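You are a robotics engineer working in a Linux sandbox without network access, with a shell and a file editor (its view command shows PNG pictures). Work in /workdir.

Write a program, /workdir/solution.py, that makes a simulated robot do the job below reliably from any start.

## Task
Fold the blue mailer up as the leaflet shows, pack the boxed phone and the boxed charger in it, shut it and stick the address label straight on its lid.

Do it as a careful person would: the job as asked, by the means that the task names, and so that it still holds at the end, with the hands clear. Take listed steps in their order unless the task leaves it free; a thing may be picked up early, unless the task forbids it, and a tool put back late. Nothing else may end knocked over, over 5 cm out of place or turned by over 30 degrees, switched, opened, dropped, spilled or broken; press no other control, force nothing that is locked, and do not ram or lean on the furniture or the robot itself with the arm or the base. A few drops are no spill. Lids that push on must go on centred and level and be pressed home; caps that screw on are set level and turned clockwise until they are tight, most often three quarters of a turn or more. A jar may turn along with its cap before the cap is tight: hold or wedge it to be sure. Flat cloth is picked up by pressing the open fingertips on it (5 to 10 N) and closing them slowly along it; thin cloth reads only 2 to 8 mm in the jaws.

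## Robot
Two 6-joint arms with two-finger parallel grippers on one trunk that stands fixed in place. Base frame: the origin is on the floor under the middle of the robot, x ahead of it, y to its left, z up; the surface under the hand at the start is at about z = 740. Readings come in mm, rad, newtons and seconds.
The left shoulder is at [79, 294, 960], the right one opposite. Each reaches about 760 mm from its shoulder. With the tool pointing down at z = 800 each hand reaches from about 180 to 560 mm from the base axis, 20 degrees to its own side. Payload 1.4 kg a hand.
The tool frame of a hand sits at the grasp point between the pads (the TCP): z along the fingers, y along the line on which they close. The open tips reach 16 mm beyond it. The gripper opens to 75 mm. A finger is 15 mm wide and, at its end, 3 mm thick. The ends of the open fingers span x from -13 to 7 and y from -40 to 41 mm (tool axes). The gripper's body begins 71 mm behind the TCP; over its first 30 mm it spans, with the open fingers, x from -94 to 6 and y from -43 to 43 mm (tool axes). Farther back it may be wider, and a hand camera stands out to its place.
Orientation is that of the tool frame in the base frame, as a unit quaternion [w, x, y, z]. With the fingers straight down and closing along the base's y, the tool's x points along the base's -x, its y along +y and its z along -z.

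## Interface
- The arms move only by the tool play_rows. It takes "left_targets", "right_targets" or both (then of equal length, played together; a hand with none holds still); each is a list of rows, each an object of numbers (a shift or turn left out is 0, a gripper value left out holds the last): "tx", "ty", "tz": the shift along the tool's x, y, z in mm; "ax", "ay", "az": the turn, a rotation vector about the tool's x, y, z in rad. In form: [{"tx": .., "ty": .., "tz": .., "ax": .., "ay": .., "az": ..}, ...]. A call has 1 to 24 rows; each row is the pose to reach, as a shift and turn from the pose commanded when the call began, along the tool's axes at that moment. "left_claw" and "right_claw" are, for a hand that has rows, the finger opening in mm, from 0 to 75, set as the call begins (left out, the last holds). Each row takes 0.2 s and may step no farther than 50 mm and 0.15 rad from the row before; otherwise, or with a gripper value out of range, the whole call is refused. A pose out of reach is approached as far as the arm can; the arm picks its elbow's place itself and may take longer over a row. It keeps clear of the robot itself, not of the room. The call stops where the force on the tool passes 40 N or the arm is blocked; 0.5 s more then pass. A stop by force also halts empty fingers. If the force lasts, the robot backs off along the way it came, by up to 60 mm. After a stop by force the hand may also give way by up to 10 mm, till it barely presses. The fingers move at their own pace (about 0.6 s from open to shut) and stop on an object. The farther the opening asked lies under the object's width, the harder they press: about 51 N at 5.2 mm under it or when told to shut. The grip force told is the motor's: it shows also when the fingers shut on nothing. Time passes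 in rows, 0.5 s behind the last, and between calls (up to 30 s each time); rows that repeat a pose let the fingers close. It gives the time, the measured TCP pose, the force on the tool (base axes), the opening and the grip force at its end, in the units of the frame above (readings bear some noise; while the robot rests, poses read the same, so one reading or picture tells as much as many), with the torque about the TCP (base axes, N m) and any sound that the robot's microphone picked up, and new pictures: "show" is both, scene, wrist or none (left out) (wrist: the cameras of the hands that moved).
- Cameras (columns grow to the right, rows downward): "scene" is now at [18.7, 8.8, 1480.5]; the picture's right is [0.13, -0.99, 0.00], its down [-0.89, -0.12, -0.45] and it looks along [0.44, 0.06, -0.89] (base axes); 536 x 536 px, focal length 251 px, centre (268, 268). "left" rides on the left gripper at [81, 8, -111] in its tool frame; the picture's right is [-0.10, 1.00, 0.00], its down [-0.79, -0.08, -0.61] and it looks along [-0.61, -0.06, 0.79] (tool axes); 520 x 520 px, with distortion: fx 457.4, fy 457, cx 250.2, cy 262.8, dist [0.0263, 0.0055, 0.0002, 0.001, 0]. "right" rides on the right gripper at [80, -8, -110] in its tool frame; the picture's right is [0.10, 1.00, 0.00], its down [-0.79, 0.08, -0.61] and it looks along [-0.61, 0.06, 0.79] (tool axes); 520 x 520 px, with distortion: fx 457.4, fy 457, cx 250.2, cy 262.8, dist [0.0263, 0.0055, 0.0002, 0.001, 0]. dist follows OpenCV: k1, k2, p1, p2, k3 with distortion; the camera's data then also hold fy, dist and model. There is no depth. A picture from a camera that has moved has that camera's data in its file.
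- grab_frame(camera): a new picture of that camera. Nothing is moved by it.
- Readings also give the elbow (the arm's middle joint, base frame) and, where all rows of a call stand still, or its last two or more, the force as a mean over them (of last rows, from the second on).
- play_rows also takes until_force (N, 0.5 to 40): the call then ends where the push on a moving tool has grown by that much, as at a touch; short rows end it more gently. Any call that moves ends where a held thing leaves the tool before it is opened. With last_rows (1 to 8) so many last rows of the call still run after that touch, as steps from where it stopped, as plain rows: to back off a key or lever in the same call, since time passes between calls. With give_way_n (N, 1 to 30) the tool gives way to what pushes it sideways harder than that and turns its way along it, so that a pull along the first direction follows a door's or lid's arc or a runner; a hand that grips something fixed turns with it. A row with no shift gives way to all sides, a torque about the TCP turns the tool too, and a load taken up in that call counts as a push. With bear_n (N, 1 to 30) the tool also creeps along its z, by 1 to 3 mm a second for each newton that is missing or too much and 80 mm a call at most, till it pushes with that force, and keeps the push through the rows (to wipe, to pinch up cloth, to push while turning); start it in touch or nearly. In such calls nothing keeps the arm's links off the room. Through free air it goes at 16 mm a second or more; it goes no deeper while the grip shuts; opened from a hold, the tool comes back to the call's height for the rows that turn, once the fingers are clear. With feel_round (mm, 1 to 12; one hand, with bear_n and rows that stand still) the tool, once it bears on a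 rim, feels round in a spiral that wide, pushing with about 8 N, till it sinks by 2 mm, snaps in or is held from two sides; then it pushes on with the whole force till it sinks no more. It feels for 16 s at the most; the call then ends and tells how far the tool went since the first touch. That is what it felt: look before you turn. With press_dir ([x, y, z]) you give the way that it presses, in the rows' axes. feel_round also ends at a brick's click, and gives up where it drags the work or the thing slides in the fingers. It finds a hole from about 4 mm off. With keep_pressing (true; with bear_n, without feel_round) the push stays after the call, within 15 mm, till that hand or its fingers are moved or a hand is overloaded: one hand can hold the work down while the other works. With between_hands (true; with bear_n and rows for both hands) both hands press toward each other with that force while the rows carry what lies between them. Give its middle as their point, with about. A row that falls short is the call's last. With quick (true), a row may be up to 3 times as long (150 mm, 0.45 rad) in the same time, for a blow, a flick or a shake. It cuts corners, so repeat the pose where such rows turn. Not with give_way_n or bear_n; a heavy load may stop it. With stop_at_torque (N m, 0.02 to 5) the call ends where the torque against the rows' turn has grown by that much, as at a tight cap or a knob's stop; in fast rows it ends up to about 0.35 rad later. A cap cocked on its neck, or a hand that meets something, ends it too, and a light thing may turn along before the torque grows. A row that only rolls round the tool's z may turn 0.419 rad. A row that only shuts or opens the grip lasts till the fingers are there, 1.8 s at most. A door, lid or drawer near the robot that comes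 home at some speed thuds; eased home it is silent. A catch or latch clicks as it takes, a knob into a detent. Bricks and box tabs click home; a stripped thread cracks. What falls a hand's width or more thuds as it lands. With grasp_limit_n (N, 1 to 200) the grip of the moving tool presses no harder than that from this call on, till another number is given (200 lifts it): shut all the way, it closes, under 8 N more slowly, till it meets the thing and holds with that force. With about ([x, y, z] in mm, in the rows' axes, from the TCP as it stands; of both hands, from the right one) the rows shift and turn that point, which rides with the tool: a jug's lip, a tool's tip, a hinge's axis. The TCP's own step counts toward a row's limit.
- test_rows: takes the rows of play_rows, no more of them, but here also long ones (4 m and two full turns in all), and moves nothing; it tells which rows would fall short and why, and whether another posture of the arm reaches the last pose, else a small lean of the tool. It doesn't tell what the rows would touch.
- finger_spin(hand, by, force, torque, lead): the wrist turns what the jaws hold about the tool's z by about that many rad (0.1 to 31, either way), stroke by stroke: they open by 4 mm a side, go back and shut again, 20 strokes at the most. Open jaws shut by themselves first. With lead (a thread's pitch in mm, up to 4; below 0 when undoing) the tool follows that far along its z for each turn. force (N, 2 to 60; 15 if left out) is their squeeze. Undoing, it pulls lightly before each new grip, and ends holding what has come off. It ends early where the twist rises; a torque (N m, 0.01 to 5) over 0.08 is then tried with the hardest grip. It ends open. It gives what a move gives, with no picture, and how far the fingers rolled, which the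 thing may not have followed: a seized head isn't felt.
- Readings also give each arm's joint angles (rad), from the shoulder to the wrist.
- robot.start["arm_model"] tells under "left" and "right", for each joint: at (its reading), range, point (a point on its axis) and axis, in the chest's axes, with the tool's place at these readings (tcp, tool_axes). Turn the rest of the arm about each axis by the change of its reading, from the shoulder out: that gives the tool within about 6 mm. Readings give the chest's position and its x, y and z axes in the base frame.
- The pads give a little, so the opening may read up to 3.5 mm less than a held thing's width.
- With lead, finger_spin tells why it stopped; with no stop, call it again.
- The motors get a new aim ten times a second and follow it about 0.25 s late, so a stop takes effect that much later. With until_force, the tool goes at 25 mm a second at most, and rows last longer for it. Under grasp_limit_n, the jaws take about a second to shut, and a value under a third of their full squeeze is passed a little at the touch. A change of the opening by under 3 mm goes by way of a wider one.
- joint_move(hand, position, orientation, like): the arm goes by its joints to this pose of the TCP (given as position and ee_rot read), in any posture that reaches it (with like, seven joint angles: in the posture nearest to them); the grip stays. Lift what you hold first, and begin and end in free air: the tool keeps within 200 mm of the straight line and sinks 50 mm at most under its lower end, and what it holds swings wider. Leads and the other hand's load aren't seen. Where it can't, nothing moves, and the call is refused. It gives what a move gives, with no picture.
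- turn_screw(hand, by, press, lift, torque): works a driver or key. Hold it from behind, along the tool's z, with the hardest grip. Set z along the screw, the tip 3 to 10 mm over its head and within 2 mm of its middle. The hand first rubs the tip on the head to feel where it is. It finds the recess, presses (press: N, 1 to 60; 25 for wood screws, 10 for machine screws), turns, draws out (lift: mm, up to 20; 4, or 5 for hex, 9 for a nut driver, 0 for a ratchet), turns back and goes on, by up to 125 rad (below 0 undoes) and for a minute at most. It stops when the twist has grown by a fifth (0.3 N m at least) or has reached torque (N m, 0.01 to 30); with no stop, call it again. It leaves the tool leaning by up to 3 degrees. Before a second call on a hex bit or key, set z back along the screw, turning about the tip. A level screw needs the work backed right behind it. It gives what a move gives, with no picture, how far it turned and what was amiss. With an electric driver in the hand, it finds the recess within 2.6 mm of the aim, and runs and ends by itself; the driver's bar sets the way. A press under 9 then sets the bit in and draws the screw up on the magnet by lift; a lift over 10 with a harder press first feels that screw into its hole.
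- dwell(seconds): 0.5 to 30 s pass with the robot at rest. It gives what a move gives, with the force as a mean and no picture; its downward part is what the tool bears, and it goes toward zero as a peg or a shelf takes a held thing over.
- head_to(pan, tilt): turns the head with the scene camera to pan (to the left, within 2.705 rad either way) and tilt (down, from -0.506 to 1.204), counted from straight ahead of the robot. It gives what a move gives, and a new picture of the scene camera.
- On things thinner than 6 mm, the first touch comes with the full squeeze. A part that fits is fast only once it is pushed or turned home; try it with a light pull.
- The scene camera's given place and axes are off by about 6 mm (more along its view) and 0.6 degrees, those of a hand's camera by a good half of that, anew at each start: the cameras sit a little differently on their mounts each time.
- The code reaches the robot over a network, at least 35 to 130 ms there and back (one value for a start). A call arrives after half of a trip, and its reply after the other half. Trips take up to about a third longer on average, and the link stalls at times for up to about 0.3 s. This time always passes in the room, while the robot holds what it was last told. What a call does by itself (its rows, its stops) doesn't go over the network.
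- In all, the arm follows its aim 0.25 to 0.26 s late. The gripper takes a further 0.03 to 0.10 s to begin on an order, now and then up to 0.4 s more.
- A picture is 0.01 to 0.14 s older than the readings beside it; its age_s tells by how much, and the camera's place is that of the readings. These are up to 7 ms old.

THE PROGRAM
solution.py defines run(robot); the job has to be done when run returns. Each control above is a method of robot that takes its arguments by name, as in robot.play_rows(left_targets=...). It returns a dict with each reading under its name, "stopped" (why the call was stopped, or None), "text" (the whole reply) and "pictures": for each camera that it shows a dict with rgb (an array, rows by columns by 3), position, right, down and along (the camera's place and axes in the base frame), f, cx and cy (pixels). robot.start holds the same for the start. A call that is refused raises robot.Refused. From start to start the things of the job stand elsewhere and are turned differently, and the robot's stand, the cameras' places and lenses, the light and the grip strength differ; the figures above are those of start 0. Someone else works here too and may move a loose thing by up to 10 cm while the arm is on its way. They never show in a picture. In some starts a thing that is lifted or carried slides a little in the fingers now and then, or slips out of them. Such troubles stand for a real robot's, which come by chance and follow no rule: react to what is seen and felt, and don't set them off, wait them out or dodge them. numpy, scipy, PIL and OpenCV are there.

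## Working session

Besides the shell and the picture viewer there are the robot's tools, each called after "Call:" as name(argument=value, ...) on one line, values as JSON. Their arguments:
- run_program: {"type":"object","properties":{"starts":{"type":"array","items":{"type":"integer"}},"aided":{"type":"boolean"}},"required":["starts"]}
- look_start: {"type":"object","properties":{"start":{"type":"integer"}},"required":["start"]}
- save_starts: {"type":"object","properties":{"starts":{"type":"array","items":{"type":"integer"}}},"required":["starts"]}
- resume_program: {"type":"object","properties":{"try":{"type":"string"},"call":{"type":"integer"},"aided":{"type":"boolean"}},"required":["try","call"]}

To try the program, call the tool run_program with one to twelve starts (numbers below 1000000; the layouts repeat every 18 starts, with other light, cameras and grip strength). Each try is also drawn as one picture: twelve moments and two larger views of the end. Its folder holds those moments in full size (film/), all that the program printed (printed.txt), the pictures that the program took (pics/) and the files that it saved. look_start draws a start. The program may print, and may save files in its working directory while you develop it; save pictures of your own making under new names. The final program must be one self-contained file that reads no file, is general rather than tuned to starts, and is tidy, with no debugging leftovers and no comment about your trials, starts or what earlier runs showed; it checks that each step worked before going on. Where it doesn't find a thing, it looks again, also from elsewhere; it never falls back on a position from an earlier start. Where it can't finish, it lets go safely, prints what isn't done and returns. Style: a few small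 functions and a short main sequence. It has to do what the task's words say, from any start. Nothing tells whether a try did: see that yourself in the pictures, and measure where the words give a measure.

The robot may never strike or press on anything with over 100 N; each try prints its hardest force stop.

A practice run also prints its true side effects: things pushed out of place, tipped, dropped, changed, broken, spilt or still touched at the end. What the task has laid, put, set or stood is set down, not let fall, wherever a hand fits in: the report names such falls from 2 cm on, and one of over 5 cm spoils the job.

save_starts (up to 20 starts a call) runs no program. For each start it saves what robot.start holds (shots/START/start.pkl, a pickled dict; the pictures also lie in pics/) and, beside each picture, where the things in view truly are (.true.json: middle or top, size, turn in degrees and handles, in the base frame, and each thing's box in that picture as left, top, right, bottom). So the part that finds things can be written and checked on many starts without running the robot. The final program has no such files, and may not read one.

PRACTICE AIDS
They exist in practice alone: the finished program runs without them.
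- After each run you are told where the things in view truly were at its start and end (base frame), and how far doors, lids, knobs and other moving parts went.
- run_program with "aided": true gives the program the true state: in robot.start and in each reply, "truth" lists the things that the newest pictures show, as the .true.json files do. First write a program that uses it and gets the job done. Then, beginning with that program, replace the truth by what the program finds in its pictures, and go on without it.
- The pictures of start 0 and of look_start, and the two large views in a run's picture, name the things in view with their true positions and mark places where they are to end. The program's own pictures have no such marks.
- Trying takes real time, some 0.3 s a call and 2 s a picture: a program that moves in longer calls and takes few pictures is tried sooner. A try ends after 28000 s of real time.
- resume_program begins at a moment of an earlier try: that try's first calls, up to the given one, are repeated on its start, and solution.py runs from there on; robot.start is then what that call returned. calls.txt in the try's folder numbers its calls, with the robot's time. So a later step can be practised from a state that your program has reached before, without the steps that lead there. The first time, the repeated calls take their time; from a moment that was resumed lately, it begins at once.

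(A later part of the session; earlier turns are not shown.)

```bash
cd /workdir; cat src/p1_arm.py src/p2_world.py
```

```text
"""Fold a mailer, pack two boxed goods in it, shut it and label it, with two soft-jointed arms.

Lengths are in mm, forces in N, joint angles in rad and all other angles in degrees.
"""
import re
from contextlib import suppress
from functools import partial
from itertools import product

import cv2
import numpy as np
from scipy.sparse.csgraph import shortest_path
from scipy.spatial.distance import cdist
from scipy.spatial.transform import Rotation

TABLE = 740.
SIDE = {'left': 1, 'right': -1}
HAND = {1: 'left', -1: 'right'}
OTHER = {'left': 'right', 'right': 'left'}
X, Y, Z = np.eye(3)
NIL = np.zeros(3)


class Trouble(Exception):
    """A step did not go as it should."""


# ---------------------------------------------------------------- frames

def spin(vector):
    return cv2.Rodrigues(np.array(vector, float))[0]


def turn(axis, degrees):
    return spin(axis * np.radians(degrees))


def frame(R=np.eye(3), p=NIL):
    T = np.eye(4)
    T[:3, :3], T[:3, 3] = R, p
    return T


def inv(T):
    return frame(T[:3, :3].T, -T[:3, :3].T @ T[:3, 3])


def apply(T, points):
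    return np.asarray(points, float) @ T[:3, :3].T + T[:3, 3]


def shift(T, x=0, y=0, z=0):
    return frame(p=[x, y, z]) @ T


def twist(v):
    return frame(spin(v[3:]), v[:3])


def untwist(T):
    return np.r_[T[:3, 3], Rotation.from_matrix(T[:3, :3]).as_rotvec()]


def blend(A, B, t):
    return frame(A[:3, :3] @ spin(untwist(inv(A) @ B)[3:] * t), A[:3, 3] + t * (B[:3, 3] - A[:3, 3]))


def gap(A, B):
    """The distance and the angle (rad) between two frames."""
    return np.linalg.norm(untwist(inv(A) @ B).reshape(2, 3), axis=1)


def on_table(x, y, yaw=0):
    return frame(turn(Z, yaw), [x, y, TABLE])


def heading(T):
    return np.degrees(np.arctan2(T[1, 0], T[0, 0]))


def tilt(yaw, to_x=0, to_y=0):
    """Fingers down with the camera looking toward yaw, then the wrist leant toward +x and toward +y."""
    return turn(X, -to_y) @ turn(Y, to_x) @ turn(Z, yaw) @ np.diag([-1., 1, -1])


def at(point, R, jaw=0):
    """The tool frame that puts the fingertips on a point, or the one tip that stands at jaw along the tool's y."""
    return frame(R, point - R @ [0, jaw, 16])


def fractions(count):
    count = int(np.ceil(count - 1e-6))
    return np.arange(1, count + 1) / count


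def lookup(key, rows):
    """The other columns of a table, where its first column reads key."""
    columns = np.array(rows, float).T
    return [np.interp(key, columns[0], column) for column in columns[1:]]


def block(T, low, high, room):
    """A box, from corner low to corner high of frame T, that the arms should pass at a distance of room."""
    return inv(T @ frame(p=np.add(low, high) / 2)), np.subtract(high, low) / 2, room


def stack(blocks):
    return [np.array(column) for column in zip(*blocks)]


def clearance(blocks, balls):
    """For each of the stacked blocks, how much more room the balls leave it than is wanted."""
    frames, halves, wanted = blocks
    beyond = np.abs(frames[:, :3, :3] @ balls[:, :3].T + frames[:, :3, 3:]) - halves[:, :, None]
    return (np.linalg.norm(np.maximum(beyond, 0), axis=1) + np.minimum(beyond.max(1), 0) - balls[:, 3]).min(1) - wanted


# ---------------------------------------------------------------- the arms

PLATE = block(np.eye(4), [-77, -420, 815], [162, 420, 858], 14)     # the robot's own, which it lets no aim come near
Q_MIN = np.array([-2.583, -1.535, .4, -1.535, .035, -2.059])
Q_MAX = np.array([3.019, 2.059, 3.054, 1.535, 3.106, 2.059])
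Q_MID = np.array([.4, .6, 1.5, 1., 1.57, 0])
FLANGE = np.array([[0., 0, 1], [0, 1, 0], [-1, 0, 0]])
STIFF = np.array([80, 80, 80, 10, 10, 10]) * 1e3        # N mm / rad
DRAG = np.array([6, 16, 11, 7, 3, 8]) * 1e-3            # how far friction makes each joint lag
# The error model: joint zeros, flex under weight, gains, backlash, the arm's mount and the camera's mount.
ERROR_SPREAD = np.r_[.01, .013, .013, .055, .03, .05, 0, .001, .002, .005, .007, .004, np.full(6, .004), np.full(6, .001),
                     2.5, 1.5, 2, .003, .003, .002, 4, 4, 4, .004, .004, .003]
ERROR_MEAN = np.r_[np.zeros(6), 0, .0012, .0007, .01, .009, .0035, 0, 0, 0, 0, -.005, 0, -.0027, np.full(5, -.0007), 0, 0, -1, 0, -.016, np.zeros(7)]
# The readings are made to hold at a home pose, so wrong joint zeros show as this shift of the left arm's mount.
HOME_SHIFT = np.array([[0, 0, 0, 235, 0, 0], [284, 0, 0, 0, -162, 41], [0, 0, 0, -42, 0, 0]])
# Balls (x, y, z, radius) that fill one finger and the rest of the hand, in the tool frame.
FINGER = np.array([[0, 1, 12, 5], [-2, 2, 2, 7], [-1, 4, -12, 8], [-18, 4, -12, 9], [-3, 6, -30, 10], [-20, 6, -30, 10],
                   [-36, 6, -31, 10], [-8, 11, -53, 15], [-32, 11, -53, 15], [-56, 11, -55, 15]], float)
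PALM = np.array([[x, y, -83, 22] for x in (-12, -44, -76) for y in (-28, 0, 28)]
                + [[-45, -47, -80, 16], [-45, 47, -80, 16], [-44, 0, -125, 33], [-44, 0, -168, 36], [88, 8, -121, 24],
                   [0, 0, -124, 9], [18, 2, -124, 9], [36, 4, -124, 9], [54, 6, -124, 9]], float)


def chain(hand, q):
    """Joint points, joint axes and the tool frame at joint angles q."""
    s = SIDE[hand]
    R0 = spin(-s * q[0] * Z)
    R3 = R0 @ spin((q[1] + q[2] + q[3] - np.pi / 2) * Y)
    R4 = R3 @ spin(s * (q[4] - np.pi / 2) * Z)
    R5 = R4 @ spin(-s * q[5] * X)
    points = np.cumsum([[60, 300 * s, 960], R0 @ [20, 0, 0], R0 @ spin(q[1] * Y) @ [0, 0, 264],
                        R0 @ spin((q[1] + q[2] - np.pi / 2) * Y) @ [245, 0, 60], R3 @ [74, 0, 0], NIL], axis=0)
    axes = np.array([-s * Z, R0[:, 1], R0[:, 1], R0[:, 1], s * R3[:, 2], -s * R4[:, 0]])
    return points, axes, frame(R5 @ FLANGE, points[5] + R5 @ [166.3, 0, -44])


def fk(hand, q):
    return chain(hand, q)[2]


def ik(hand, T):
    """Joint angles for a tool frame; where the arm is too short, its elbow is overstretched."""
    s = SIDE[hand]
    wrist = apply(T, [-44, 0, -166.3]) - [60, 300 * s, 960]
    bearing = np.arctan2(wrist[1], wrist[0])
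    M = spin(-bearing * Z) @ T[:3, :3] @ FLANGE.T
    yaw, pitch = np.arcsin(np.clip(M[1, 0], -1, 1)), np.arctan2(-M[0, 0], -M[2, 0]) + np.pi / 2
    N = spin(-yaw * Z) @ spin(-pitch * Y) @ M
    out, up = np.hypot(*wrist[:2]) - 20 - 74 * np.cos(pitch), wrist[2] + 74 * np.sin(pitch)
    fore = np.hypot(245, 60)
    cosine = (out ** 2 + up ** 2 - 264 ** 2 - fore ** 2) / (2 * 264 * fore)
    bend = np.arccos(max(cosine, -1)) if cosine < 1 else 1 - cosine
    shoulder = np.arctan2(out, up) - np.arctan2(fore * np.sin(bend), 264 + fore * np.cos(bend))
    elbow = bend + np.arctan2(60, 245)
    return np.array([-s * bearing, shoulder, elbow, pitch + np.pi / 2 - shoulder - elbow, np.pi / 2 + s * yaw,
                     -s * np.arctan2(N[2, 1], N[1, 1])])


def margin(hand, T, zeros=0):
    """How far the nearest joint is from its limit at this tool frame; below 0 when out of reach."""
    q = ik(hand, T) - zeros
    return min((q - Q_MIN).min(), (Q_MAX - q).min())


def true_tool(hand, q, way, error):
    """Where the tool truly is at motor angles q, which last ran in the directions way."""
    points, axes, T = chain(hand, q)
    weight = np.zeros(6)
    spots = [*(points[1:4] + points[2:5]) / 2, apply(T, [-35, 0, -115])]
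    for spot, mass, n in zip(spots, (1.4, 1., .5, .9), (2, 3, 4, 6)):
        lever = spot - points[:n]
        weight[:n] += mass * 9.81e-3 * (axes[:n, 1] * lever[:, 0] - axes[:n, 0] * lever[:, 1])
    bent = q + error[:6] + error[6:12] * weight + error[12:18] * (q - Q_MID) + error[18:24] * way
    return frame(p=points[0] + HOME_SHIFT @ error[:6] * [1, SIDE[hand], 1]) @ twist(error[24:30]) @ frame(p=-points[0]) @ fk(hand, bent)


def read_tool(reply, hand):
    return frame(Rotation.from_quat(np.roll(reply[hand + '_ee_rot'], -1)).as_matrix(), reply[hand + '_position'])


class Arm:
    """One arm: where it truly is (pose), where it shall be (goal), and the pose commanded for that (aim)."""

    def __init__(self, hand, reply):
        self.hand, self.error, self.way, self.load = hand, ERROR_MEAN, np.zeros(6), np.zeros((0, 4))
        self.read(reply)
        self.rest(read_tool(reply, hand))

    def read(self, reply):
        self.q = ik(self.hand, read_tool(reply, self.hand))
        self.width, self.grip = reply[self.hand + '_width'], reply[self.hand + '_finger_force']

    def rest(self, aim, sure=True):
        self.aim, self.goal_q, self.wrench, self.sure = aim, ik(self.hand, aim), np.zeros(6), sure
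        self.goal = true_tool(self.hand, self.goal_q, self.way, self.error)

    @property
    def pose(self):
        return true_tool(self.hand, self.q, self.way, self.error)

    def motors(self, T):
        q = wanted = ik(self.hand, T)
        for _ in range(3):
            q = q + wanted - ik(self.hand, true_tool(self.hand, q, self.way, self.error))
        return q

    def slack(self, T):
        """How far the nearest motor is from its limit when the tool truly stands at T."""
        q = self.motors(T)
        return min((q - Q_MIN).min(), (Q_MAX - q).min())

    def command(self, T, wrench):
        """The aim under which the soft joints hold the tool at T while its fingertips exert the wrench."""
        q = self.motors(T)
        self.way = np.clip(self.way + (q - self.goal_q) / 1.5e-3, -1, 1)
        self.goal, self.goal_q, self.wrench = T, q, wrench
        points, axes, tool = chain(self.hand, q)
        give = (np.cross(axes, apply(tool, 16 * Z) - points) @ wrench[:3] + axes @ wrench[3:]) / STIFF
        give /= max(1, *gap(tool, fk(self.hand, q + give)) / [92, .3])
        q = np.clip(q + DRAG * self.way + give, Q_MIN + .02, Q_MAX - .02)
        return shift(fk(self.hand, q), np.clip(-clearance(stack([PLATE]), self.balls(q, self.width))[0], 0, 20))

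    def mend(self):
        """The aim that takes out what the joints still miss of their goal."""
        miss = self.goal_q - self.q
        back = (miss * self.way < 0) & (np.abs(miss) > 2e-3)
        step = miss * ((miss * self.way > 0) | back) - 1.6 * DRAG * self.way * back
        self.way = np.where(back, -self.way, self.way)
        return fk(self.hand, np.clip(ik(self.hand, self.aim) + np.clip(step, -.04, .04), Q_MIN + .02, Q_MAX - .02))

    def balls(self, q, width):
        """Balls that fill the arm when its joints truly stand at q: fingers first, the upper arm last."""
        points, axes, T = chain(self.hand, q)
        jaw = FINGER + [0, width / 2, 0, 0]
        tool = np.vstack([jaw, jaw * [1, -1, 1, 1], self.load, PALM * [1, SIDE[self.hand], 1, 1]])
        links = np.vstack([points[4] + SIDE[self.hand] * 45 * axes[4], np.linspace(points[3], points[2], 7),
                           np.linspace(points[2], points[1], 6)[1:-1]])
        return np.vstack([np.c_[apply(T, tool[:, :3]), tool[:, 3]], np.c_[links, np.full(len(links), 40)]])

    @property
    def shape(self):
        return self.balls(ik(self.hand, self.pose), self.width)


class Rig:
    """Both arms on the robot."""

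    def __init__(self, robot):
        self.robot, self.heard = robot, ''
        self.arms = {hand: Arm(hand, robot.start) for hand in SIDE}

    def play(self, rows, patient=True, **options):
        """Command rows of poses, for one hand or both, in as many steps and calls as the robot needs.

        The rows go on after one jolt, and after card has slipped from the fingers; any other stop is trouble.
        """
        steps = [{hand: arm.aim for hand, arm in self.arms.items()}]
        for row in rows:
            last = steps[-1]
            parts = fractions(max(max(1, *gap(last[hand], T) / [49, .148]) for hand, T in row.items()))
            steps += [{**last, **{hand: blend(last[hand], T, part) for hand, T in row.items()}} for part in parts]
        for k in range(1, len(steps), 24):
            now = steps[k:k + 24]
            targets = {hand + '_targets': [dict(zip(('tx', 'ty', 'tz', 'ax', 'ay', 'az'), untwist(inv(steps[k - 1][hand]) @ step[hand]).tolist()))
                                           for step in now] for hand in rows[0]}
            reply = self.robot.play_rows(**targets, **options)
            self.heard += reply['text']
            stop = reply['stopped'] or ''
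            reset, short = 'now the measured' in reply['text'], 'out of reach' in reply['text'] and not stop
            for hand, arm in self.arms.items():
                arm.read(reply)
                arm.aim = read_tool(reply, hand) if reset or short and hand in rows[0] else now[-1][hand]
            jolt, slip = 'force' in stop and patient, 'left the tool' in stop and not any(len(arm.load) for arm in self.arms.values())
            if reset and (jolt or slip):
                row = min(len(now), int(re.findall(r'row (\d+)|$', stop)[0] or 1))
                return self.play(steps[k - 1 + row:], patient and not jolt, **options)
            if short or stop:
                for hand in SIDE if reset else rows[0]:
                    self.arms[hand].rest(self.arms[hand].aim, sure=reset)
                raise Trouble(stop or 'an arm could not reach')

    def move(self, paths, step=10, jaws=None, hold=0, settle=0, grip=200):
        """Take one hand, or both in step, through lists of (true tool frame, wrench), by at most step mm a row."""
        arms, rows = [self.arms[hand] for hand in paths], []
        if min(margin(hand, T) for hand, path in paths.items() for T, _ in path) < -.15:
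            raise Trouble('a pose lies beyond the arm')
        for ends in zip(*paths.values()):
            legs = [(arm, arm.goal, arm.wrench, *end) for arm, end in zip(arms, ends)]
            count = max(max(1, *gap(A, B) / [step, min(.13, step / 100)], np.linalg.norm((g - f)[:3]) / 7) for _, A, f, B, g in legs)
            rows += [{arm.hand: arm.command(blend(A, B, t), f + (g - f) * t) for arm, A, f, B, g in legs} for t in fractions(count)]
        options = {} if jaws is None else {'grasp_limit_n': float(grip), **{hand + '_claw': float(jaws) for hand in paths}}
        self.play(rows + rows[-1:] * hold, **options)
        for _ in range(settle):
            self.play([{arm.hand: arm.mend() for arm in arms}])

    def swing(self, hand, T):
        """Go to T by the robot's own joint move, after which the commanded pose is known exactly."""
        arm = self.arms[hand]
        quaternion = np.roll(Rotation.from_matrix(T[:3, :3]).as_quat(), 1)
        before = arm.q
        try:
            arm.read(self.robot.joint_move(hand=hand, position=T[:3, 3].tolist(), orientation=quaternion.tolist()))
        except self.robot.Refused as refusal:
            raise Trouble(refusal)
        arm.way = np.clip(arm.way + (arm.q - before) / 1.5e-3, -1, 1)
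        arm.rest(T)


# ---------------------------------------------------------------- the things

def blank():
    """Each panel's parent, a point of its crease, the way it runs from there, and its outline on the flat blank.

    The mailer's frame lies under the middle of its base, with x toward the lid; the card is 3 mm thick.
    """
    whole = {'base': (None, 0, 1, [(-51.6, 93.2), (51.6, 93.2)]),
             'front': ('base', -51.6, -1, [(-104.2, 3.5), (-107, 8.3), (-114.6, 10.7), (-114.6, 90), (-51.6, 90)]),
             'back': ('base', 51.6, 1, [(51.6, 90), (114.2, 90)]),
             'lid': ('back', 114.2, 1, [(114.2, 82.5), (215, 82.5)]),
             'tuck': ('lid', 215, 1, [(215, 77.3), (251, 77.3), (261, 74.3), (268, 67.3), (271, 57)])}
    panels = {name: (parent, x * X, way * X, np.array(half + [(a, -b) for a, b in half[::-1]]))
              for name, (parent, x, way, half) in whole.items()}
    for s in (1, -1):
        for name, parent, outline in (
                ('front ear', 'front', [(-112.8, 90), (-111.5, 112), (-98, 137), (-58, 137), (-54.5, 132), (-55, 90)]),
                ('back ear', 'back', [(55, 90), (54.5, 132), (58, 137), (98, 137), (111.5, 112), (112.8, 90)]),
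                ('wing', 'lid', [(116, 82.5), (120.3, 97), (127.3, 110.5), (139.5, 124), (158, 136), (188.3, 136), (207.2, 82.5)]),
                ('outer', 'base', [(-53, 93.2), (-53, 156.3), (53, 156.3), (53, 93.2)]),
                ('top', ('outer', s), [(-48.4, 156.3), (-48.2, 163), (48.2, 163), (48.4, 156.3)]),
                ('inner', ('top', s), [(-48.2, 163), (-46, 223.3), (46, 223.3), (48.2, 163)])):
            panels[name, s] = (parent, outline[0][1] * s * Y, s * Y, (np.array(outline) * [1, s])[::s])
    return panels


PANELS = blank()
BOUNDS = np.array([[[*outline.min(0), 0], [*outline.max(0), 3]] for *_, outline in PANELS.values()])
ENDS = {'back': 1, 'front': -1}
SIDE_PARTS = 'outer', 'top', 'inner'
SEATED = {'outer': 89.6, 'top': 88, 'inner': 91, 'front ear': 89.4, 'back ear': 89.4}     # the angles of a finished side
GOODS = {'phone': (128, 56, 19), 'charger': (78, 46, 20)}
LABEL, FEEDER_TOP, LID_TOP = (80, 60, 0), 75, 63.5
LABEL_SPOT = -21        # how far left of the lid's middle the leaflet shows the label


def folded(angles):
    """The frame that takes each panel from the flat blank to where it is at these angles."""
    frames = {}
    for name, (parent, point, way, _) in PANELS.items():
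        R, pivot = turn(way[1] * X - way[0] * Y, angles.get(name, 0)), point + 1.5 * Z
        frames[name] = frames.get(parent, np.eye(4)) @ frame(R, pivot - R @ pivot)
    return frames


class Thing:
    """Something on the table; its pose, once it is found, lies under its middle, with x along its length."""

    def __init__(self, name, size=None, pose=None):
        self.name, self.size, self.pose = name, size, pose
        self.sure = self.placed = False     # whether it has been seen since it was last handled, and seen in its final place


class Cell(Rig):
    """The arms, and what is known of everything around them."""

    def __init__(self, robot):
        super().__init__(robot)
        self.mailer, self.label = Thing('mailer'), Thing('label', LABEL)
        self.goods = [Thing(name, size) for name, size in GOODS.items()]
        self.angles = dict.fromkeys(list(PANELS)[1:], 0.)
        self.scene_error, self.held, self.seated = np.zeros(6), None, set()
        self.corner = self.leaflet = self.front = self.feeder = self.place = None

    def surroundings(self):
        """The robot's own plate and pole, the walls of the room, and the leaflet."""
        return [PLATE, block(np.eye(4), [-50, -50, 873], [50, 50, 1500], 50),
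                *(block(on_table(*self.corner, yaw), [0, -2000, 0], [500, 2000, 2000], 38) for yaw in (45, -45)),
                block(on_table(self.leaflet, self.corner[1]) @ frame(turn(Y, 22)), [0, -250, 0], [200, 250, 260], 15)]

    def eased(self, hand, T):
        """The tool frame T, leant a little about the fingertips if that keeps the arm off its limits and its surroundings."""
        def strain(T):
            room = clearance(blocks, arm.balls(ik(hand, T), 40))
            return max(10 - 100 * arm.slack(T), 0) + np.maximum(-9 - room, 0).sum() / 4

        arm, blocks = self.arms[hand], stack(self.surroundings())
        for _ in range(12):
            if strain(T) > 0:
                T = min((at(apply(T, 16 * Z), turn(axis, way) @ T[:3, :3]) for axis in (X, Y, Z) for way in (-2, 2)), key=strain)
        return T

    def blocks(self, without=None):
        blocks = [block(np.eye(4), [-2000, -2000, 0], [2000, 2000, TABLE], 12), *self.surroundings()]
        if without is not self.label:
            blocks += [block(self.feeder, [-21, -62, -FEEDER_TOP], [105, 62, 0], 15), block(self.feeder, [-40, -30, -3], [40, 30, 0], 20)]
        blocks += [block(good.pose, np.multiply(good.size, [-.5, -.5, 0]), np.multiply(good.size, [.5, .5, 1]), 12)
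                   for good in self.goods if good is not without and not good.placed]
        return blocks + [block(self.mailer.pose @ T, *bounds, 12) for T, bounds in zip(folded(self.angles).values(), BOUNDS)]


# ---------------------------------------------------------------- getting about

FOLDED = -.35, 1.85, 1.4, 1.57, 0       # the joints of an arm that is out of the way, but for the first
# Places to try on a way: so far back along the fingers, then so far ahead, to the hand's own side, and up.
DETOURS = ((0, 0, 0, 40), (0, 0, 0, 90), (0, 0, 0, 160), (45, 0, 0, 0), (110, 0, 0, 0), (0, 0, 90, 0), (0, -40, 0, 70),
           (30, 0, 130, 60), (30, -80, 40, 110), (30, -60, 200, 40), (60, -40, 120, 170))


class Space:
    """What one arm has to keep clear of."""

    def __init__(self, cell, hand, width, without=None):
        self.hand, self.arm, self.width = hand, cell.arms[hand], width
        self.blocks, self.other = stack(cell.blocks(without)), cell.arms[OTHER[hand]].shape

    def room(self, q):
        """The room that is left to each obstacle, beyond what is wanted, at joint angles q."""
        balls = self.arm.balls(q, self.width)
        apart = cdist(balls[:, :3], self.other[:, :3]) - balls[:, 3:] - self.other[:, 3]
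        shoulder = np.linalg.norm(balls[:-12, :3] - [60, 300 * SIDE[self.hand], 940], axis=1).min() - 105
        return np.r_[clearance(self.blocks, balls), shoulder, apart.min() - 25, apart[2 * len(FINGER):, 2 * len(FINGER):].min() - 50]

    def ease(self, poses, fixed=False):
        """How well the arm reaches all these poses, among all things or the fixed ones: above 0 if it does, 20 at best."""
        reach = 100 * min(margin(self.hand, T, self.arm.error[:6]) for T in poses) - 4
        return reach - 100 if reach < 0 else min(20, reach, *(self.room(ik(self.hand, T))[:8 if fixed else None].min() + 8 for T in poses))

    def route(self, start, goal):
        """Joint angles to pass from one tool frame to another: the shortest way that leaves the most room."""
        spots = [shift(T @ frame(p=-back * Z), x, y * SIDE[self.hand], z) for T in (start, goal) for back, x, y, z in DETOURS]
        nodes = np.array([ik(self.hand, T) for T in [start, goal] + [T for T in spots if margin(self.hand, T) > .03]])
        cost, tried = 350 * cdist(nodes, nodes) + 30, set()
        while True:
            came, way = shortest_path(cost, indices=0, return_predecessors=True)[1], [1]
            while way[0]:
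                way.insert(0, came[way[0]])
            new = set(zip(way, way[1:])) - tried
            if not new:
                return nodes[way]
            for a, b in new:
                cost[a, b] += 6 * sum((np.minimum(self.room(q), 0) ** 2).sum() for q in between(nodes[a], nodes[b], .055))
            tried |= new


def between(a, b, step):
    return np.linspace(a, b, int(np.linalg.norm(b - a) / step) + 2)[1:]


def travel(cell, hand, T, jaws=None, force=NIL, without=None):
    """Take a hand to T through free air, slowly where it is tight; the jaws change where there is the most room."""
    arm = cell.arms[hand]
    if margin(hand, T) < -.05:
        raise Trouble(f'a pose lies beyond the {hand} arm')
    if not arm.sure:
        cell.swing(hand, shift(arm.aim, z=15))
    space = Space(cell, hand, max(arm.width, jaws or 0), without)
    nodes = space.route(arm.goal, T)
    joints = [nodes[0]]
    for a, b in zip(nodes, nodes[1:]):
        tight = min(space.room(q).min() for q in between(a, b, .1)) < 10
        joints += [*between(a, b, .06 if tight else .11), b]
    path = [(fk(hand, q), np.r_[force, NIL]) for q in joints[:-1]]
    change = 0 if jaws is None or abs(jaws - arm.width) < 3 else int(np.argmax([min(space.room(q).min(), 15) for q in joints[:-1]]))
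    if change:
        cell.move({hand: path[:change]}, step=48)
    cell.move({hand: path[change:]}, step=48, jaws=jaws, hold=max(0, 3 + change - len(path)))


def park(cell, hand):
    travel(cell, hand, fk(hand, [0, *FOLDED]))


def fold_away(cell, bearing):
    """Turn both arms, folded up, to a bearing: at -1.2 they are out of the head camera's sight."""
    for hand, arm in cell.arms.items():
        for first in [arm.q[0] / 2] * bool(arm.q[1] > -.2) + [bearing]:
            cell.swing(hand, fk(hand, [first, *FOLDED]))


def aim_camera(hand, target, R, distance):
    """The tool frame, turned by R, whose camera has the target in plain view at this distance."""
    return frame(R, target - R @ ([81, 8 * SIDE[hand], -111] + distance * np.array([-.45, 0, .89])))


class Hand:
    """A hand that is moved in the frame of a thing; with side -1 that frame is mirrored, left for right."""

    def __init__(self, cell, name, side=1, thing=None):
        self.cell, self.name, self.arm, self.thing = cell, name, cell.arms[name], thing or cell.mailer
        self.flip = np.diag([1., side, 1, 1])

    def world(self, T):
        return self.cell.eased(self.name, self.thing.pose @ self.flip @ T @ self.flip)

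    def local(self, T):
        return self.flip @ inv(self.thing.pose) @ T @ self.flip

    @property
    def pose(self):
        return self.local(self.arm.pose)

    @property
    def goal(self):
        return self.local(self.arm.goal)

    def tip(self, jaw=0):
        return apply(self.pose, [0, jaw, 16])

    def path(self, *items):
        """Poses, each alone or paired with the force (and torque) that the fingertips are to exert, in the base frame."""
        R = (self.thing.pose @ self.flip)[:3, :3]
        pairs = [item if isinstance(item, tuple) else (item, NIL) for item in items]
        return [(self.world(T), np.r_[R @ push[:3], self.flip[1, 1] * R @ np.r_[push, NIL][3:6]]) for T, push in pairs]

    def go(self, *items, **options):
        self.cell.move({self.name: self.path(*items)}, **options)

    def travel(self, T, jaws=None, **options):
        travel(self.cell, self.name, self.world(T), jaws, **options)

    def press(self, T, push, within=6):
        """Lower the fingertips to T and bear on them; if they land too far off, do it again with that allowed for."""
        push, spot = np.array(push, float), apply(T, 16 * Z)
        for last in (False, False, True):
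            self.go(shift(T, z=6), step=10, settle=1)
            self.go(shift(T, z=-1), (shift(T, z=-1), .15 * push), (T, .4 * push), (T, push), step=3.5)
            miss = (self.tip() - spot)[:2]
            if last or np.linalg.norm(miss) < within:
                break
            self.go(T, shift(T, z=12), step=6)
            T = shift(T, *np.clip(-.7 * miss, -7, 7))

    def lift(self, height=25):
        self.go(self.pose, shift(self.pose, z=8), shift(self.pose, z=height), step=15)

    def follow(self, T, push, tries=3, within=2.2, **options):
        """Move to T against springy card, pushing harder for what the tips still miss; returns the push."""
        for _ in range(tries):
            self.go((T, push), step=8, **options)
            miss, options = apply(T, 16 * Z) - self.tip(), {}
            if np.linalg.norm(miss) < within:
                break
            push = push + miss * [.22, .22, .4]
            push /= max(1, np.linalg.norm(push) / 12)
        return push
```

```bash
cd /workdir; cat src/p6_main.py; cat dev/h.py; cat dev/build.py
```

```text
# ---------------------------------------------------------------- the job

def find_all(cell, view):
    """Find the flat blank, the room round it, the goods and the label; returns what is missing."""
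    pose = match_mailer(view, {}, on_table(400, 60), 300, range(-60, 61, 4))[0]
    pose, score = match_mailer(view, {}, pose, 20, range(-4, 5))
    if score < .5:
        return ['mailer']
    cell.mailer.pose = pose
    find_room(cell, view)
    return find_loose(cell, view)


def working_place(cell):
    """Where the blank lies within reach of both hands, and clear of the feeder, the leaflet and the room's wall.

    It lies square to the robot, unless that leaves a hand no room between the robot and the flat front wall.
    """
    wall = cell.corner[0] - cell.corner[1] - 550
    left = min(65, apply(cell.feeder, [[-21, -60, 0], [103, -60, 0]])[:, 1].min() - (150 if 1 in cell.seated else 290))
    x = max(cell.front + 95, min(cell.leaflet - (279 if cell.angles['back'] < 25 else 230), np.clip(wall + left + 10, 357, 377)))
    cramped = x < 338 and cell.angles['front'] < 16 and cell.angles['back'] < 25
    return on_table(x - 3 * cramped, min(left, max(x - wall, np.clip(cell.mailer.pose[1, 3], 25, 40))), 17 * cramped)


def hand_views(cell):
    """Show both hands' cameras the flat blank from many sides."""
    views = []
    for hand in SIDE:
        for T in calibration_poses(cell, hand):
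            with suppress(Trouble):
                travel(cell, hand, T, 75)
                views.append(View(cell, hand))
        park(cell, hand)
    return views


def learn_arms(cell):
    """Learn from the flat blank how far the arms' readings and the cameras' places are off."""
    seek(cell, find_all)
    before, cell.place = cell.mailer.pose, working_place(cell)
    views = hand_views(cell)
    scene = seek(cell, find_all)
    if gap(before, cell.mailer.pose) @ [1, 100] > 10:
        raise Trouble('the mailer has moved')
    calibrate(cell, [scene, *views])
    scene.camera = scene.placed(cell.scene_error)
    find_room(cell, scene)
    for thing in (*cell.goods, cell.label):
        thing.sure = False
    find_loose(cell, scene)


def line_up(cell):
    """Slide the mailer to the working place unless it lies near enough, or a half-folded side leaves nothing to take it by."""
    cell.place = working_place(cell)
    for _ in range(3 * all(side in cell.seated or sum(cell.angles[name, side] for name in SIDE_PARTS) < 10 for side in (1, -1))):
        off = *(cell.mailer.pose - cell.place)[:2, 3], heading(cell.mailer.pose) - heading(cell.place)
        if (np.abs(off) < [np.clip(cell.place[0, 3] - 310, 8, 14), 22, 6.5]).all():
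            return
        release(cell)
        make_room(cell)
        slide_mailer(cell, cell.place)
        look(cell)


def back_off(cell, hand):
    """Open a hand's fingers a little, and draw them back from the work."""
    arm, idle = cell.arms[hand], np.zeros(6)
    arm.load = arm.load[:0]
    cell.play([{hand: arm.aim}] * 3, **{hand + '_claw': min(arm.width + 10, 75.)})
    if not arm.sure:
        with suppress(Trouble):
            cell.swing(hand, fk(hand, arm.q))
    away = max(arm.pose @ frame(p=-60 * Z), shift(arm.pose, z=60), key=lambda T: min(margin(hand, T), 0))
    cell.move({hand: [(arm.pose, idle), (away, idle)]}, step=15)


def let_go(cell):
    """Take both hands off the work, the one that holds it last."""
    if cell.held:
        holder = Hand(cell, cell.held[0])
        holder.go((holder.pose, -15 * Z))
    for hand, arm in cell.arms.items():
        if arm.pose[2, 3] < TABLE + 240 and not (cell.held and hand == cell.held[0]):
            back_off(cell, hand)
    release(cell)


def withdraw(cell):
    """Fold both arms up, as far as that goes."""
    for hand in sorted(SIDE, key=lambda hand: -cell.arms[hand].pose[2, 3]):
        with suppress(Trouble):
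            park(cell, hand)
    cell.held = None


def recover(cell, doubt):
    """Let go and take stock after trouble, even if that gives more of it."""
    for _ in range(3):
        with suppress(Trouble):
            let_go(cell)
            return look(cell, doubt)
        withdraw(cell)
    raise Trouble('the hands cannot get clear, or a thing is lost')


def prepare(cell):
    for _ in range(3):
        with suppress(Trouble):
            learn_arms(cell)
            return look(cell)
        withdraw(cell)
    raise Trouble('not all things could be found')


def step(cell, action, expected, done, tries=7):
    """Repeat an action until it is seen to have worked; expected holds the angles that it should leave."""
    for _ in range(tries):
        if not done():
            try:
                line_up(cell)
                action()
                cell.angles.update(expected)
                look(cell, expected)
            except Trouble:
                recover(cell, expected)
    if not done():
        raise Trouble('it does not work')


def job(cell):
    """The steps of the job: what each is, its action, the angles that it should leave, and how to tell that it is done."""
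    def stands(name, least):
        return lambda: cell.angles[name] >= least

    yield 'start the front wall', partial(pry_front, cell), {'front': 20}, stands('front', 16)
    yield 'raise the back wall', partial(raise_back, cell), {'back': 39, 'front': 10}, stands('back', 25)
    yield 'fold the back wall', partial(fold_back, cell), {'back': 80}, stands('back', 74)
    yield 'lift the front wall', partial(pry_front, cell), {'front': 22, 'back': 78}, stands('front', 18)
    yield 'fold the front wall', partial(fold_front, cell), {'front': 78, 'back': 70}, stands('front', 74)
    for wall, s in (('front', 1), ('front', -1), ('back', -1), ('back', 1)):
        ear = wall + ' ear', s
        yield f'fold the {HAND[s]} {wall} ear', partial(fold_ear, cell, wall, s), {wall: 80, ear: 85}, stands(ear, 72)
    for s in (1, -1):
        yield (f'fold the {HAND[s]} wall', partial(fold_side, cell, s), {('outer', s): 89.6, 'front': 88, 'back': 88},
               partial(cell.seated.__contains__, s))
    for good in cell.goods:
        yield f'pack the {good.name}', partial(pack, cell, good), {}, partial(getattr, good, 'placed')
    for s in (1, -1):
        yield f'fold the {HAND[s]} wing', partial(fold_wing, cell, s), {('wing', s): 90, 'back': 89}, stands(('wing', s), 82)
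    yield 'fold the tuck flap', partial(fold_tuck, cell), {'tuck': 48, 'back': 85}, stands('tuck', 38)
    yield 'shut the lid', partial(shut_lid, cell), {'lid': 91, 'tuck': 88, 'back': 90}, stands('lid', 84)
    yield 'press the lid home', partial(square_lid, cell), {'lid': 91, 'back': 90}, stands('back', 87.5)
    yield 'stick the label on', partial(stick_label, cell), {'lid': 91}, lambda: cell.label.placed


def run(robot):
    cell = Cell(robot)
    steps = list(job(cell))
    try:
        prepare(cell)
        while steps:
            step(cell, *steps[0][1:])
            steps.pop(0)
    except (Trouble, robot.Refused) as trouble:
        print(f"Not done: {', '.join(what for what, *_ in steps)} ({trouble}).")
        with suppress(Trouble, robot.Refused):
            let_go(cell)
# ---- dev harness (options set above: UNTIL, RESUME, TRUTH, ...)
import sys, os, pickle, time, traceback, copy
np.set_printoptions(precision=1, suppress=True, linewidth=250)
OPT = lambda k, d=None: globals().get(k, d)
LOG = open('log.txt', 'w', buffering=1)
def log(*a): print(*a, file=LOG)
AB = {'front wall':'F','back wall':'B','lid':'Lid','tuck flap':'Tk','left front ear':'lfe','right front ear':'rfe','left back ear':'lbe','right back ear':'rbe','left outer wall':'lo','left wall top':'lt','left inner wall':'li','right outer wall':'ro','right wall top':'rt','right inner wall':'ri','left lid wing':'lw','right lid wing':'rw'}
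KEY = {'front wall':'front','back wall':'back','lid':'lid','tuck flap':'tuck',**{f'{h} {a}':(b,s) for h,s in SIDE.items() for a,b in (('front ear','front ear'),('back ear','back ear'),('outer wall','outer'),('wall top','top'),('inner wall','inner'),('lid wing','wing'))}}
SHORT = {KEY[k]: v for k, v in AB.items()}
def show(A): return ' '.join(f'{SHORT[k]}={v:.0f}' for k, v in A.items() if abs(v) > 1.5)
class Spy:
    def __init__(s, robot):
        s.r, s.n, s.start, s.Refused, s.T, s.fresh, s.cell, s.clock = robot, 0, robot.start, robot.Refused, {}, {}, None, 0
        s.note(robot.start)
    def note(s, r):
        s.fresh = {t['name']: t for t in r.get('truth', [])}
        for n, t in s.fresh.items():
            if not n.startswith('blue') and n in s.T:
                a, b = (np.array(x.get('centre', x.get('top', NIL))) for x in (t, s.T[n]))
                if np.abs(a - b).max() > 8 and not (s.cell and max(a.width for a in s.cell.arms.values() if a.grip > 15 or a is s.cell.arms['left']) and any(a.grip > 15 and a.width > 30 for a in s.cell.arms.values())): log('   MOVED', s.n, n, b, '->', a, t.get('yaw'))
        s.T.update(s.fresh); s.clock = r.get('clock', s.clock)
    def __getattr__(s, name):
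        def f(**kw):
            try: r = getattr(s.r, name)(**kw)
            except s.Refused as e: s.n += 1; log('   REFUSED', s.n, name, e); raise
            s.n += 1; s.note(r); s.last = r
            extra = [l for l in r['text'].split('\n') if not l.startswith(('left_', 'right_', 'chest', 'head', 'clock', 'taken', 'stops so')) and 'joints allow' not in l]
            if extra: log('   !', s.n, extra)
            return r
        return f
    def angles(s): return {KEY[n[12:]]: t['now'] for n, t in s.T.items() if n[12:] in KEY and n.startswith('blue')}
    def pose(s):
        m = s.T.get('blue mailer')
        if not m: return None
        P, Q = [(0, 0)], [m['centre'][:2]]
        for n, p in (('front wall', (-51.6, 0)), ('back wall', (51.6, 0)), ('left outer wall', (0, 93.2)), ('right outer wall', (0, -93.2))):
            if 'blue mailer ' + n in s.fresh: P.append(p); Q.append(s.fresh['blue mailer ' + n]['pivot'][:2])
        P, Q = np.array(P, float), np.array(Q, float); a = m['yaw'] + 90; H = (P - P.mean(0)).T @ (Q - Q.mean(0))
        if len(P) > 3: a = np.degrees(np.arctan2(H[0, 1] - H[1, 0], H[0, 0] + H[1, 1]))
        return on_table(*(Q.mean(0) - turn(Z, a)[:2, :2] @ P.mean(0)), a)
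    def state(s):
        M = s.pose()
        return '' if M is None else f"M[{M[0,3]:.0f} {M[1,3]:.0f} {heading(M):.1f}]" + (f" t{s.T['blue mailer']['tilt']:.0f}" if s.T['blue mailer']['tilt'] > .5 else '') + ' ' + show(s.angles())
def caller():
    names = [f.name + ':' + str(f.lineno) for f in traceback.extract_stack() if f.name not in ('move', 'play', 'go', 'logged', '_move', 'caller', '<lambda>', 'traced') and f.filename == __file__]
    return '/'.join(n.split(':')[0] for n in names[-2:-1]) + '/' + names[-1]
_move = Rig.move
def logged(cell, paths, **kw):
    try: _move(cell, paths, **kw)
    finally:
      for hand in paths:
        a = cell.arms[hand]; dump('servo.pkl', (cell.robot.n, hand, caller(), a.goal_q, a.q, ik(hand, a.aim), a.way, a.wrench, kw, cell.robot.last[hand + '_contact_force']))
        M = inv(cell.mailer.pose); p, g = apply(M @ a.pose, 16 * Z), apply(M @ a.goal, 16 * Z)
        log(f'{cell.robot.n:3d} {caller():28s} {hand[0]} {p} e{p-g} w{a.width:.0f} g{a.grip:.0f} r{np.linalg.norm(cell.robot.last[hand+"_contact_force"]):.0f} |', cell.robot.state())
        if OPT('FILM') and any(k in caller() for k in FILM): cell.robot.grab_frame(camera='scene'); cell.robot.grab_frame(camera=hand)
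Rig.move = logged
def dump(name, data):
    with open(name, 'ab') as f: pickle.dump(data, f)
def bare(view):
    v = copy.copy(view); v.__dict__ = {k: x for k, x in view.__dict__.items() if k in ('name', 'picture', 'given', 'mount', 'q', 'way', 'camera', 'tint')}
    return v.__dict__
def pose_err(P, M): return f'[{P[0,3]-M[0,3]:.1f} {P[1,3]-M[1,3]:.1f} {heading(P)-heading(M):.1f}]'
_track = track
def track(cell, views, doubt=()):
    t = time.process_time(); rob = cell.robot; pose, A = _track(cell, views, doubt); TA, TM = rob.angles(), rob.pose()
    dump('looks.pkl', dict(n=rob.n, views=[bare(v) for v in views], pose=cell.mailer.pose, angles=dict(cell.angles), doubt=list(doubt), TA=TA, TM=TM, T=rob.T, held=cell.held, arms={h: a.shape for h, a in cell.arms.items()}))
    if TM is None: log(f'{rob.n:3d}   TRACK', pose[:2, 3], f'{heading(pose):.1f}', show(A)); return pose, A
    log(f'{rob.n:3d}   TRACK {[v.name[0] for v in views]} err', pose_err(pose, TM), ' '.join(f'{SHORT[k]}:{A[k]:.0f}/{v:.0f}' for k, v in TA.items() if abs(A[k] - v) > 3 or k in doubt), f'({time.process_time()-t:.1f}s)')
    if OPT('TRUTH'):
        A = {**A, **TA}
        if gap(pose, TM) @ [1, 100] > 9 or TRUTH > 1: pose = TM
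    return pose, A
_calibrate = calibrate
def calibrate(cell, views):
    t = time.process_time(); dump('cal.pkl', dict(views=[bare(v) for v in views], pose=cell.mailer.pose, TM=cell.robot.pose(), start=cell.robot.start))
    r = _calibrate(cell, views); TM = cell.robot.pose()
    log('    CAL', r, TM is not None and pose_err(cell.mailer.pose, TM), f'({time.process_time()-t:.1f}s)'); return r
def keep(cell, k, what):
    rob = cell.robot; cell.robot = None
    dump('states.pkl', dict(k=k, what=what, n=rob.n, cell=pickle.dumps(cell.__dict__ | dict(arms={h: a.__dict__ for h, a in cell.arms.items()}, mailer=cell.mailer.__dict__, label=cell.label.__dict__, goods=[g.__dict__ for g in cell.goods])), T=rob.T, start=rob.start if k == 0 or OPT('RESUME') else None))
    cell.robot = rob
def records(path):
    with open(path, 'rb') as f:
        while f.peek(1): yield pickle.load(f)
def restore(rob):
    global RESUME
    if isinstance(RESUME, dict): RESUME = RESUME[int(os.getcwd().split('start')[-1].split('_')[0])]
    all_ = list(records(f'/workdir/runs/{RESUME[0]}/states.pkl')); st = [s for s in all_ if s['n'] == RESUME[1]][-1]
    rob.start, rob.n, rob.T = all_[0]['start'], st['n'], st['T']; cell = Cell(rob); d = pickle.loads(st['cell'])
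    for h, a in d.pop('arms').items(): cell.arms[h].__dict__.update(a)
    for t, x in zip([cell.mailer, cell.label, *cell.goods], [d.pop('mailer'), d.pop('label'), *d.pop('goods')]): t.__dict__.update(x)
    cell.__dict__.update(d, robot=rob); return cell, st['k']
class Enough(Exception): pass
def _init(s, *a):
    Exception.__init__(s, *a); log('   TROUBLE', *a)
Trouble.__init__ = _init
_find_thing = find_thing
def find_thing(view, thing, *a):
    pose, score = _find_thing(view, thing, *a); log('      find', view.name, thing.name, pose[:3, 3], f'{heading(pose):.0f} score {score:.2f}'); return pose, score
def run(robot):
    rob = Spy(robot); t0 = time.time(); what = 'prepare'
    cell, first = restore(rob) if OPT('RESUME') else (Cell(rob), -1)
    rob.cell = cell
    try:
        if first < 0: prepare(cell)
        if OPT('experiment'): keep(cell, max(first, 0), 'exp'); log('=== exp', rob.n); experiment(cell); raise Enough
        for k, (what, *task) in enumerate(job(cell)):
            if k < first: continue
            keep(cell, k, what); log(f'=== {k} {what} (call {rob.n}, clock {rob.clock:.0f}, real {time.time()-t0:.0f}, cpu {time.process_time():.0f})', rob.state())
            if k == OPT('UNTIL'): raise Enough
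            step(cell, *task, **({'tries': TRIES} if OPT('TRIES') else {}))
        what = 'END'
    except Enough: pass
    except Exception as e:
        log(traceback.format_exc()); what += ' FAILED ' + repr(e)
        with suppress(Exception): let_go(cell)
    keep(cell, 99, 'stop'); log('=== stop', what, rob.state(), [t for n, t in rob.T.items() if 'label' in n]); print(what, rob.n, rob.state())
import sys,glob
def source(): return ''.join(open(f).read() for f in sorted(glob.glob('/workdir/src/p*.py')))
def load():
    if open('/workdir/dev/sol.py').read()==source(): sys.path.insert(0,'/workdir/dev'); import sol; return sol
    import types; m=types.ModuleType('sol'); open('/workdir/dev/sol.py','w').write(source()); sys.path.insert(0,'/workdir/dev'); import sol; return sol
if __name__=='__main__':
    s=source()
    if len(sys.argv)>1: s+='\n\n'+'\n'.join(sys.argv[2:])+'\n'+''.join(open(f'/workdir/dev/{n}.py').read() for n in sys.argv[1].split(','))
    open('/workdir/solution.py','w').write(s)
```

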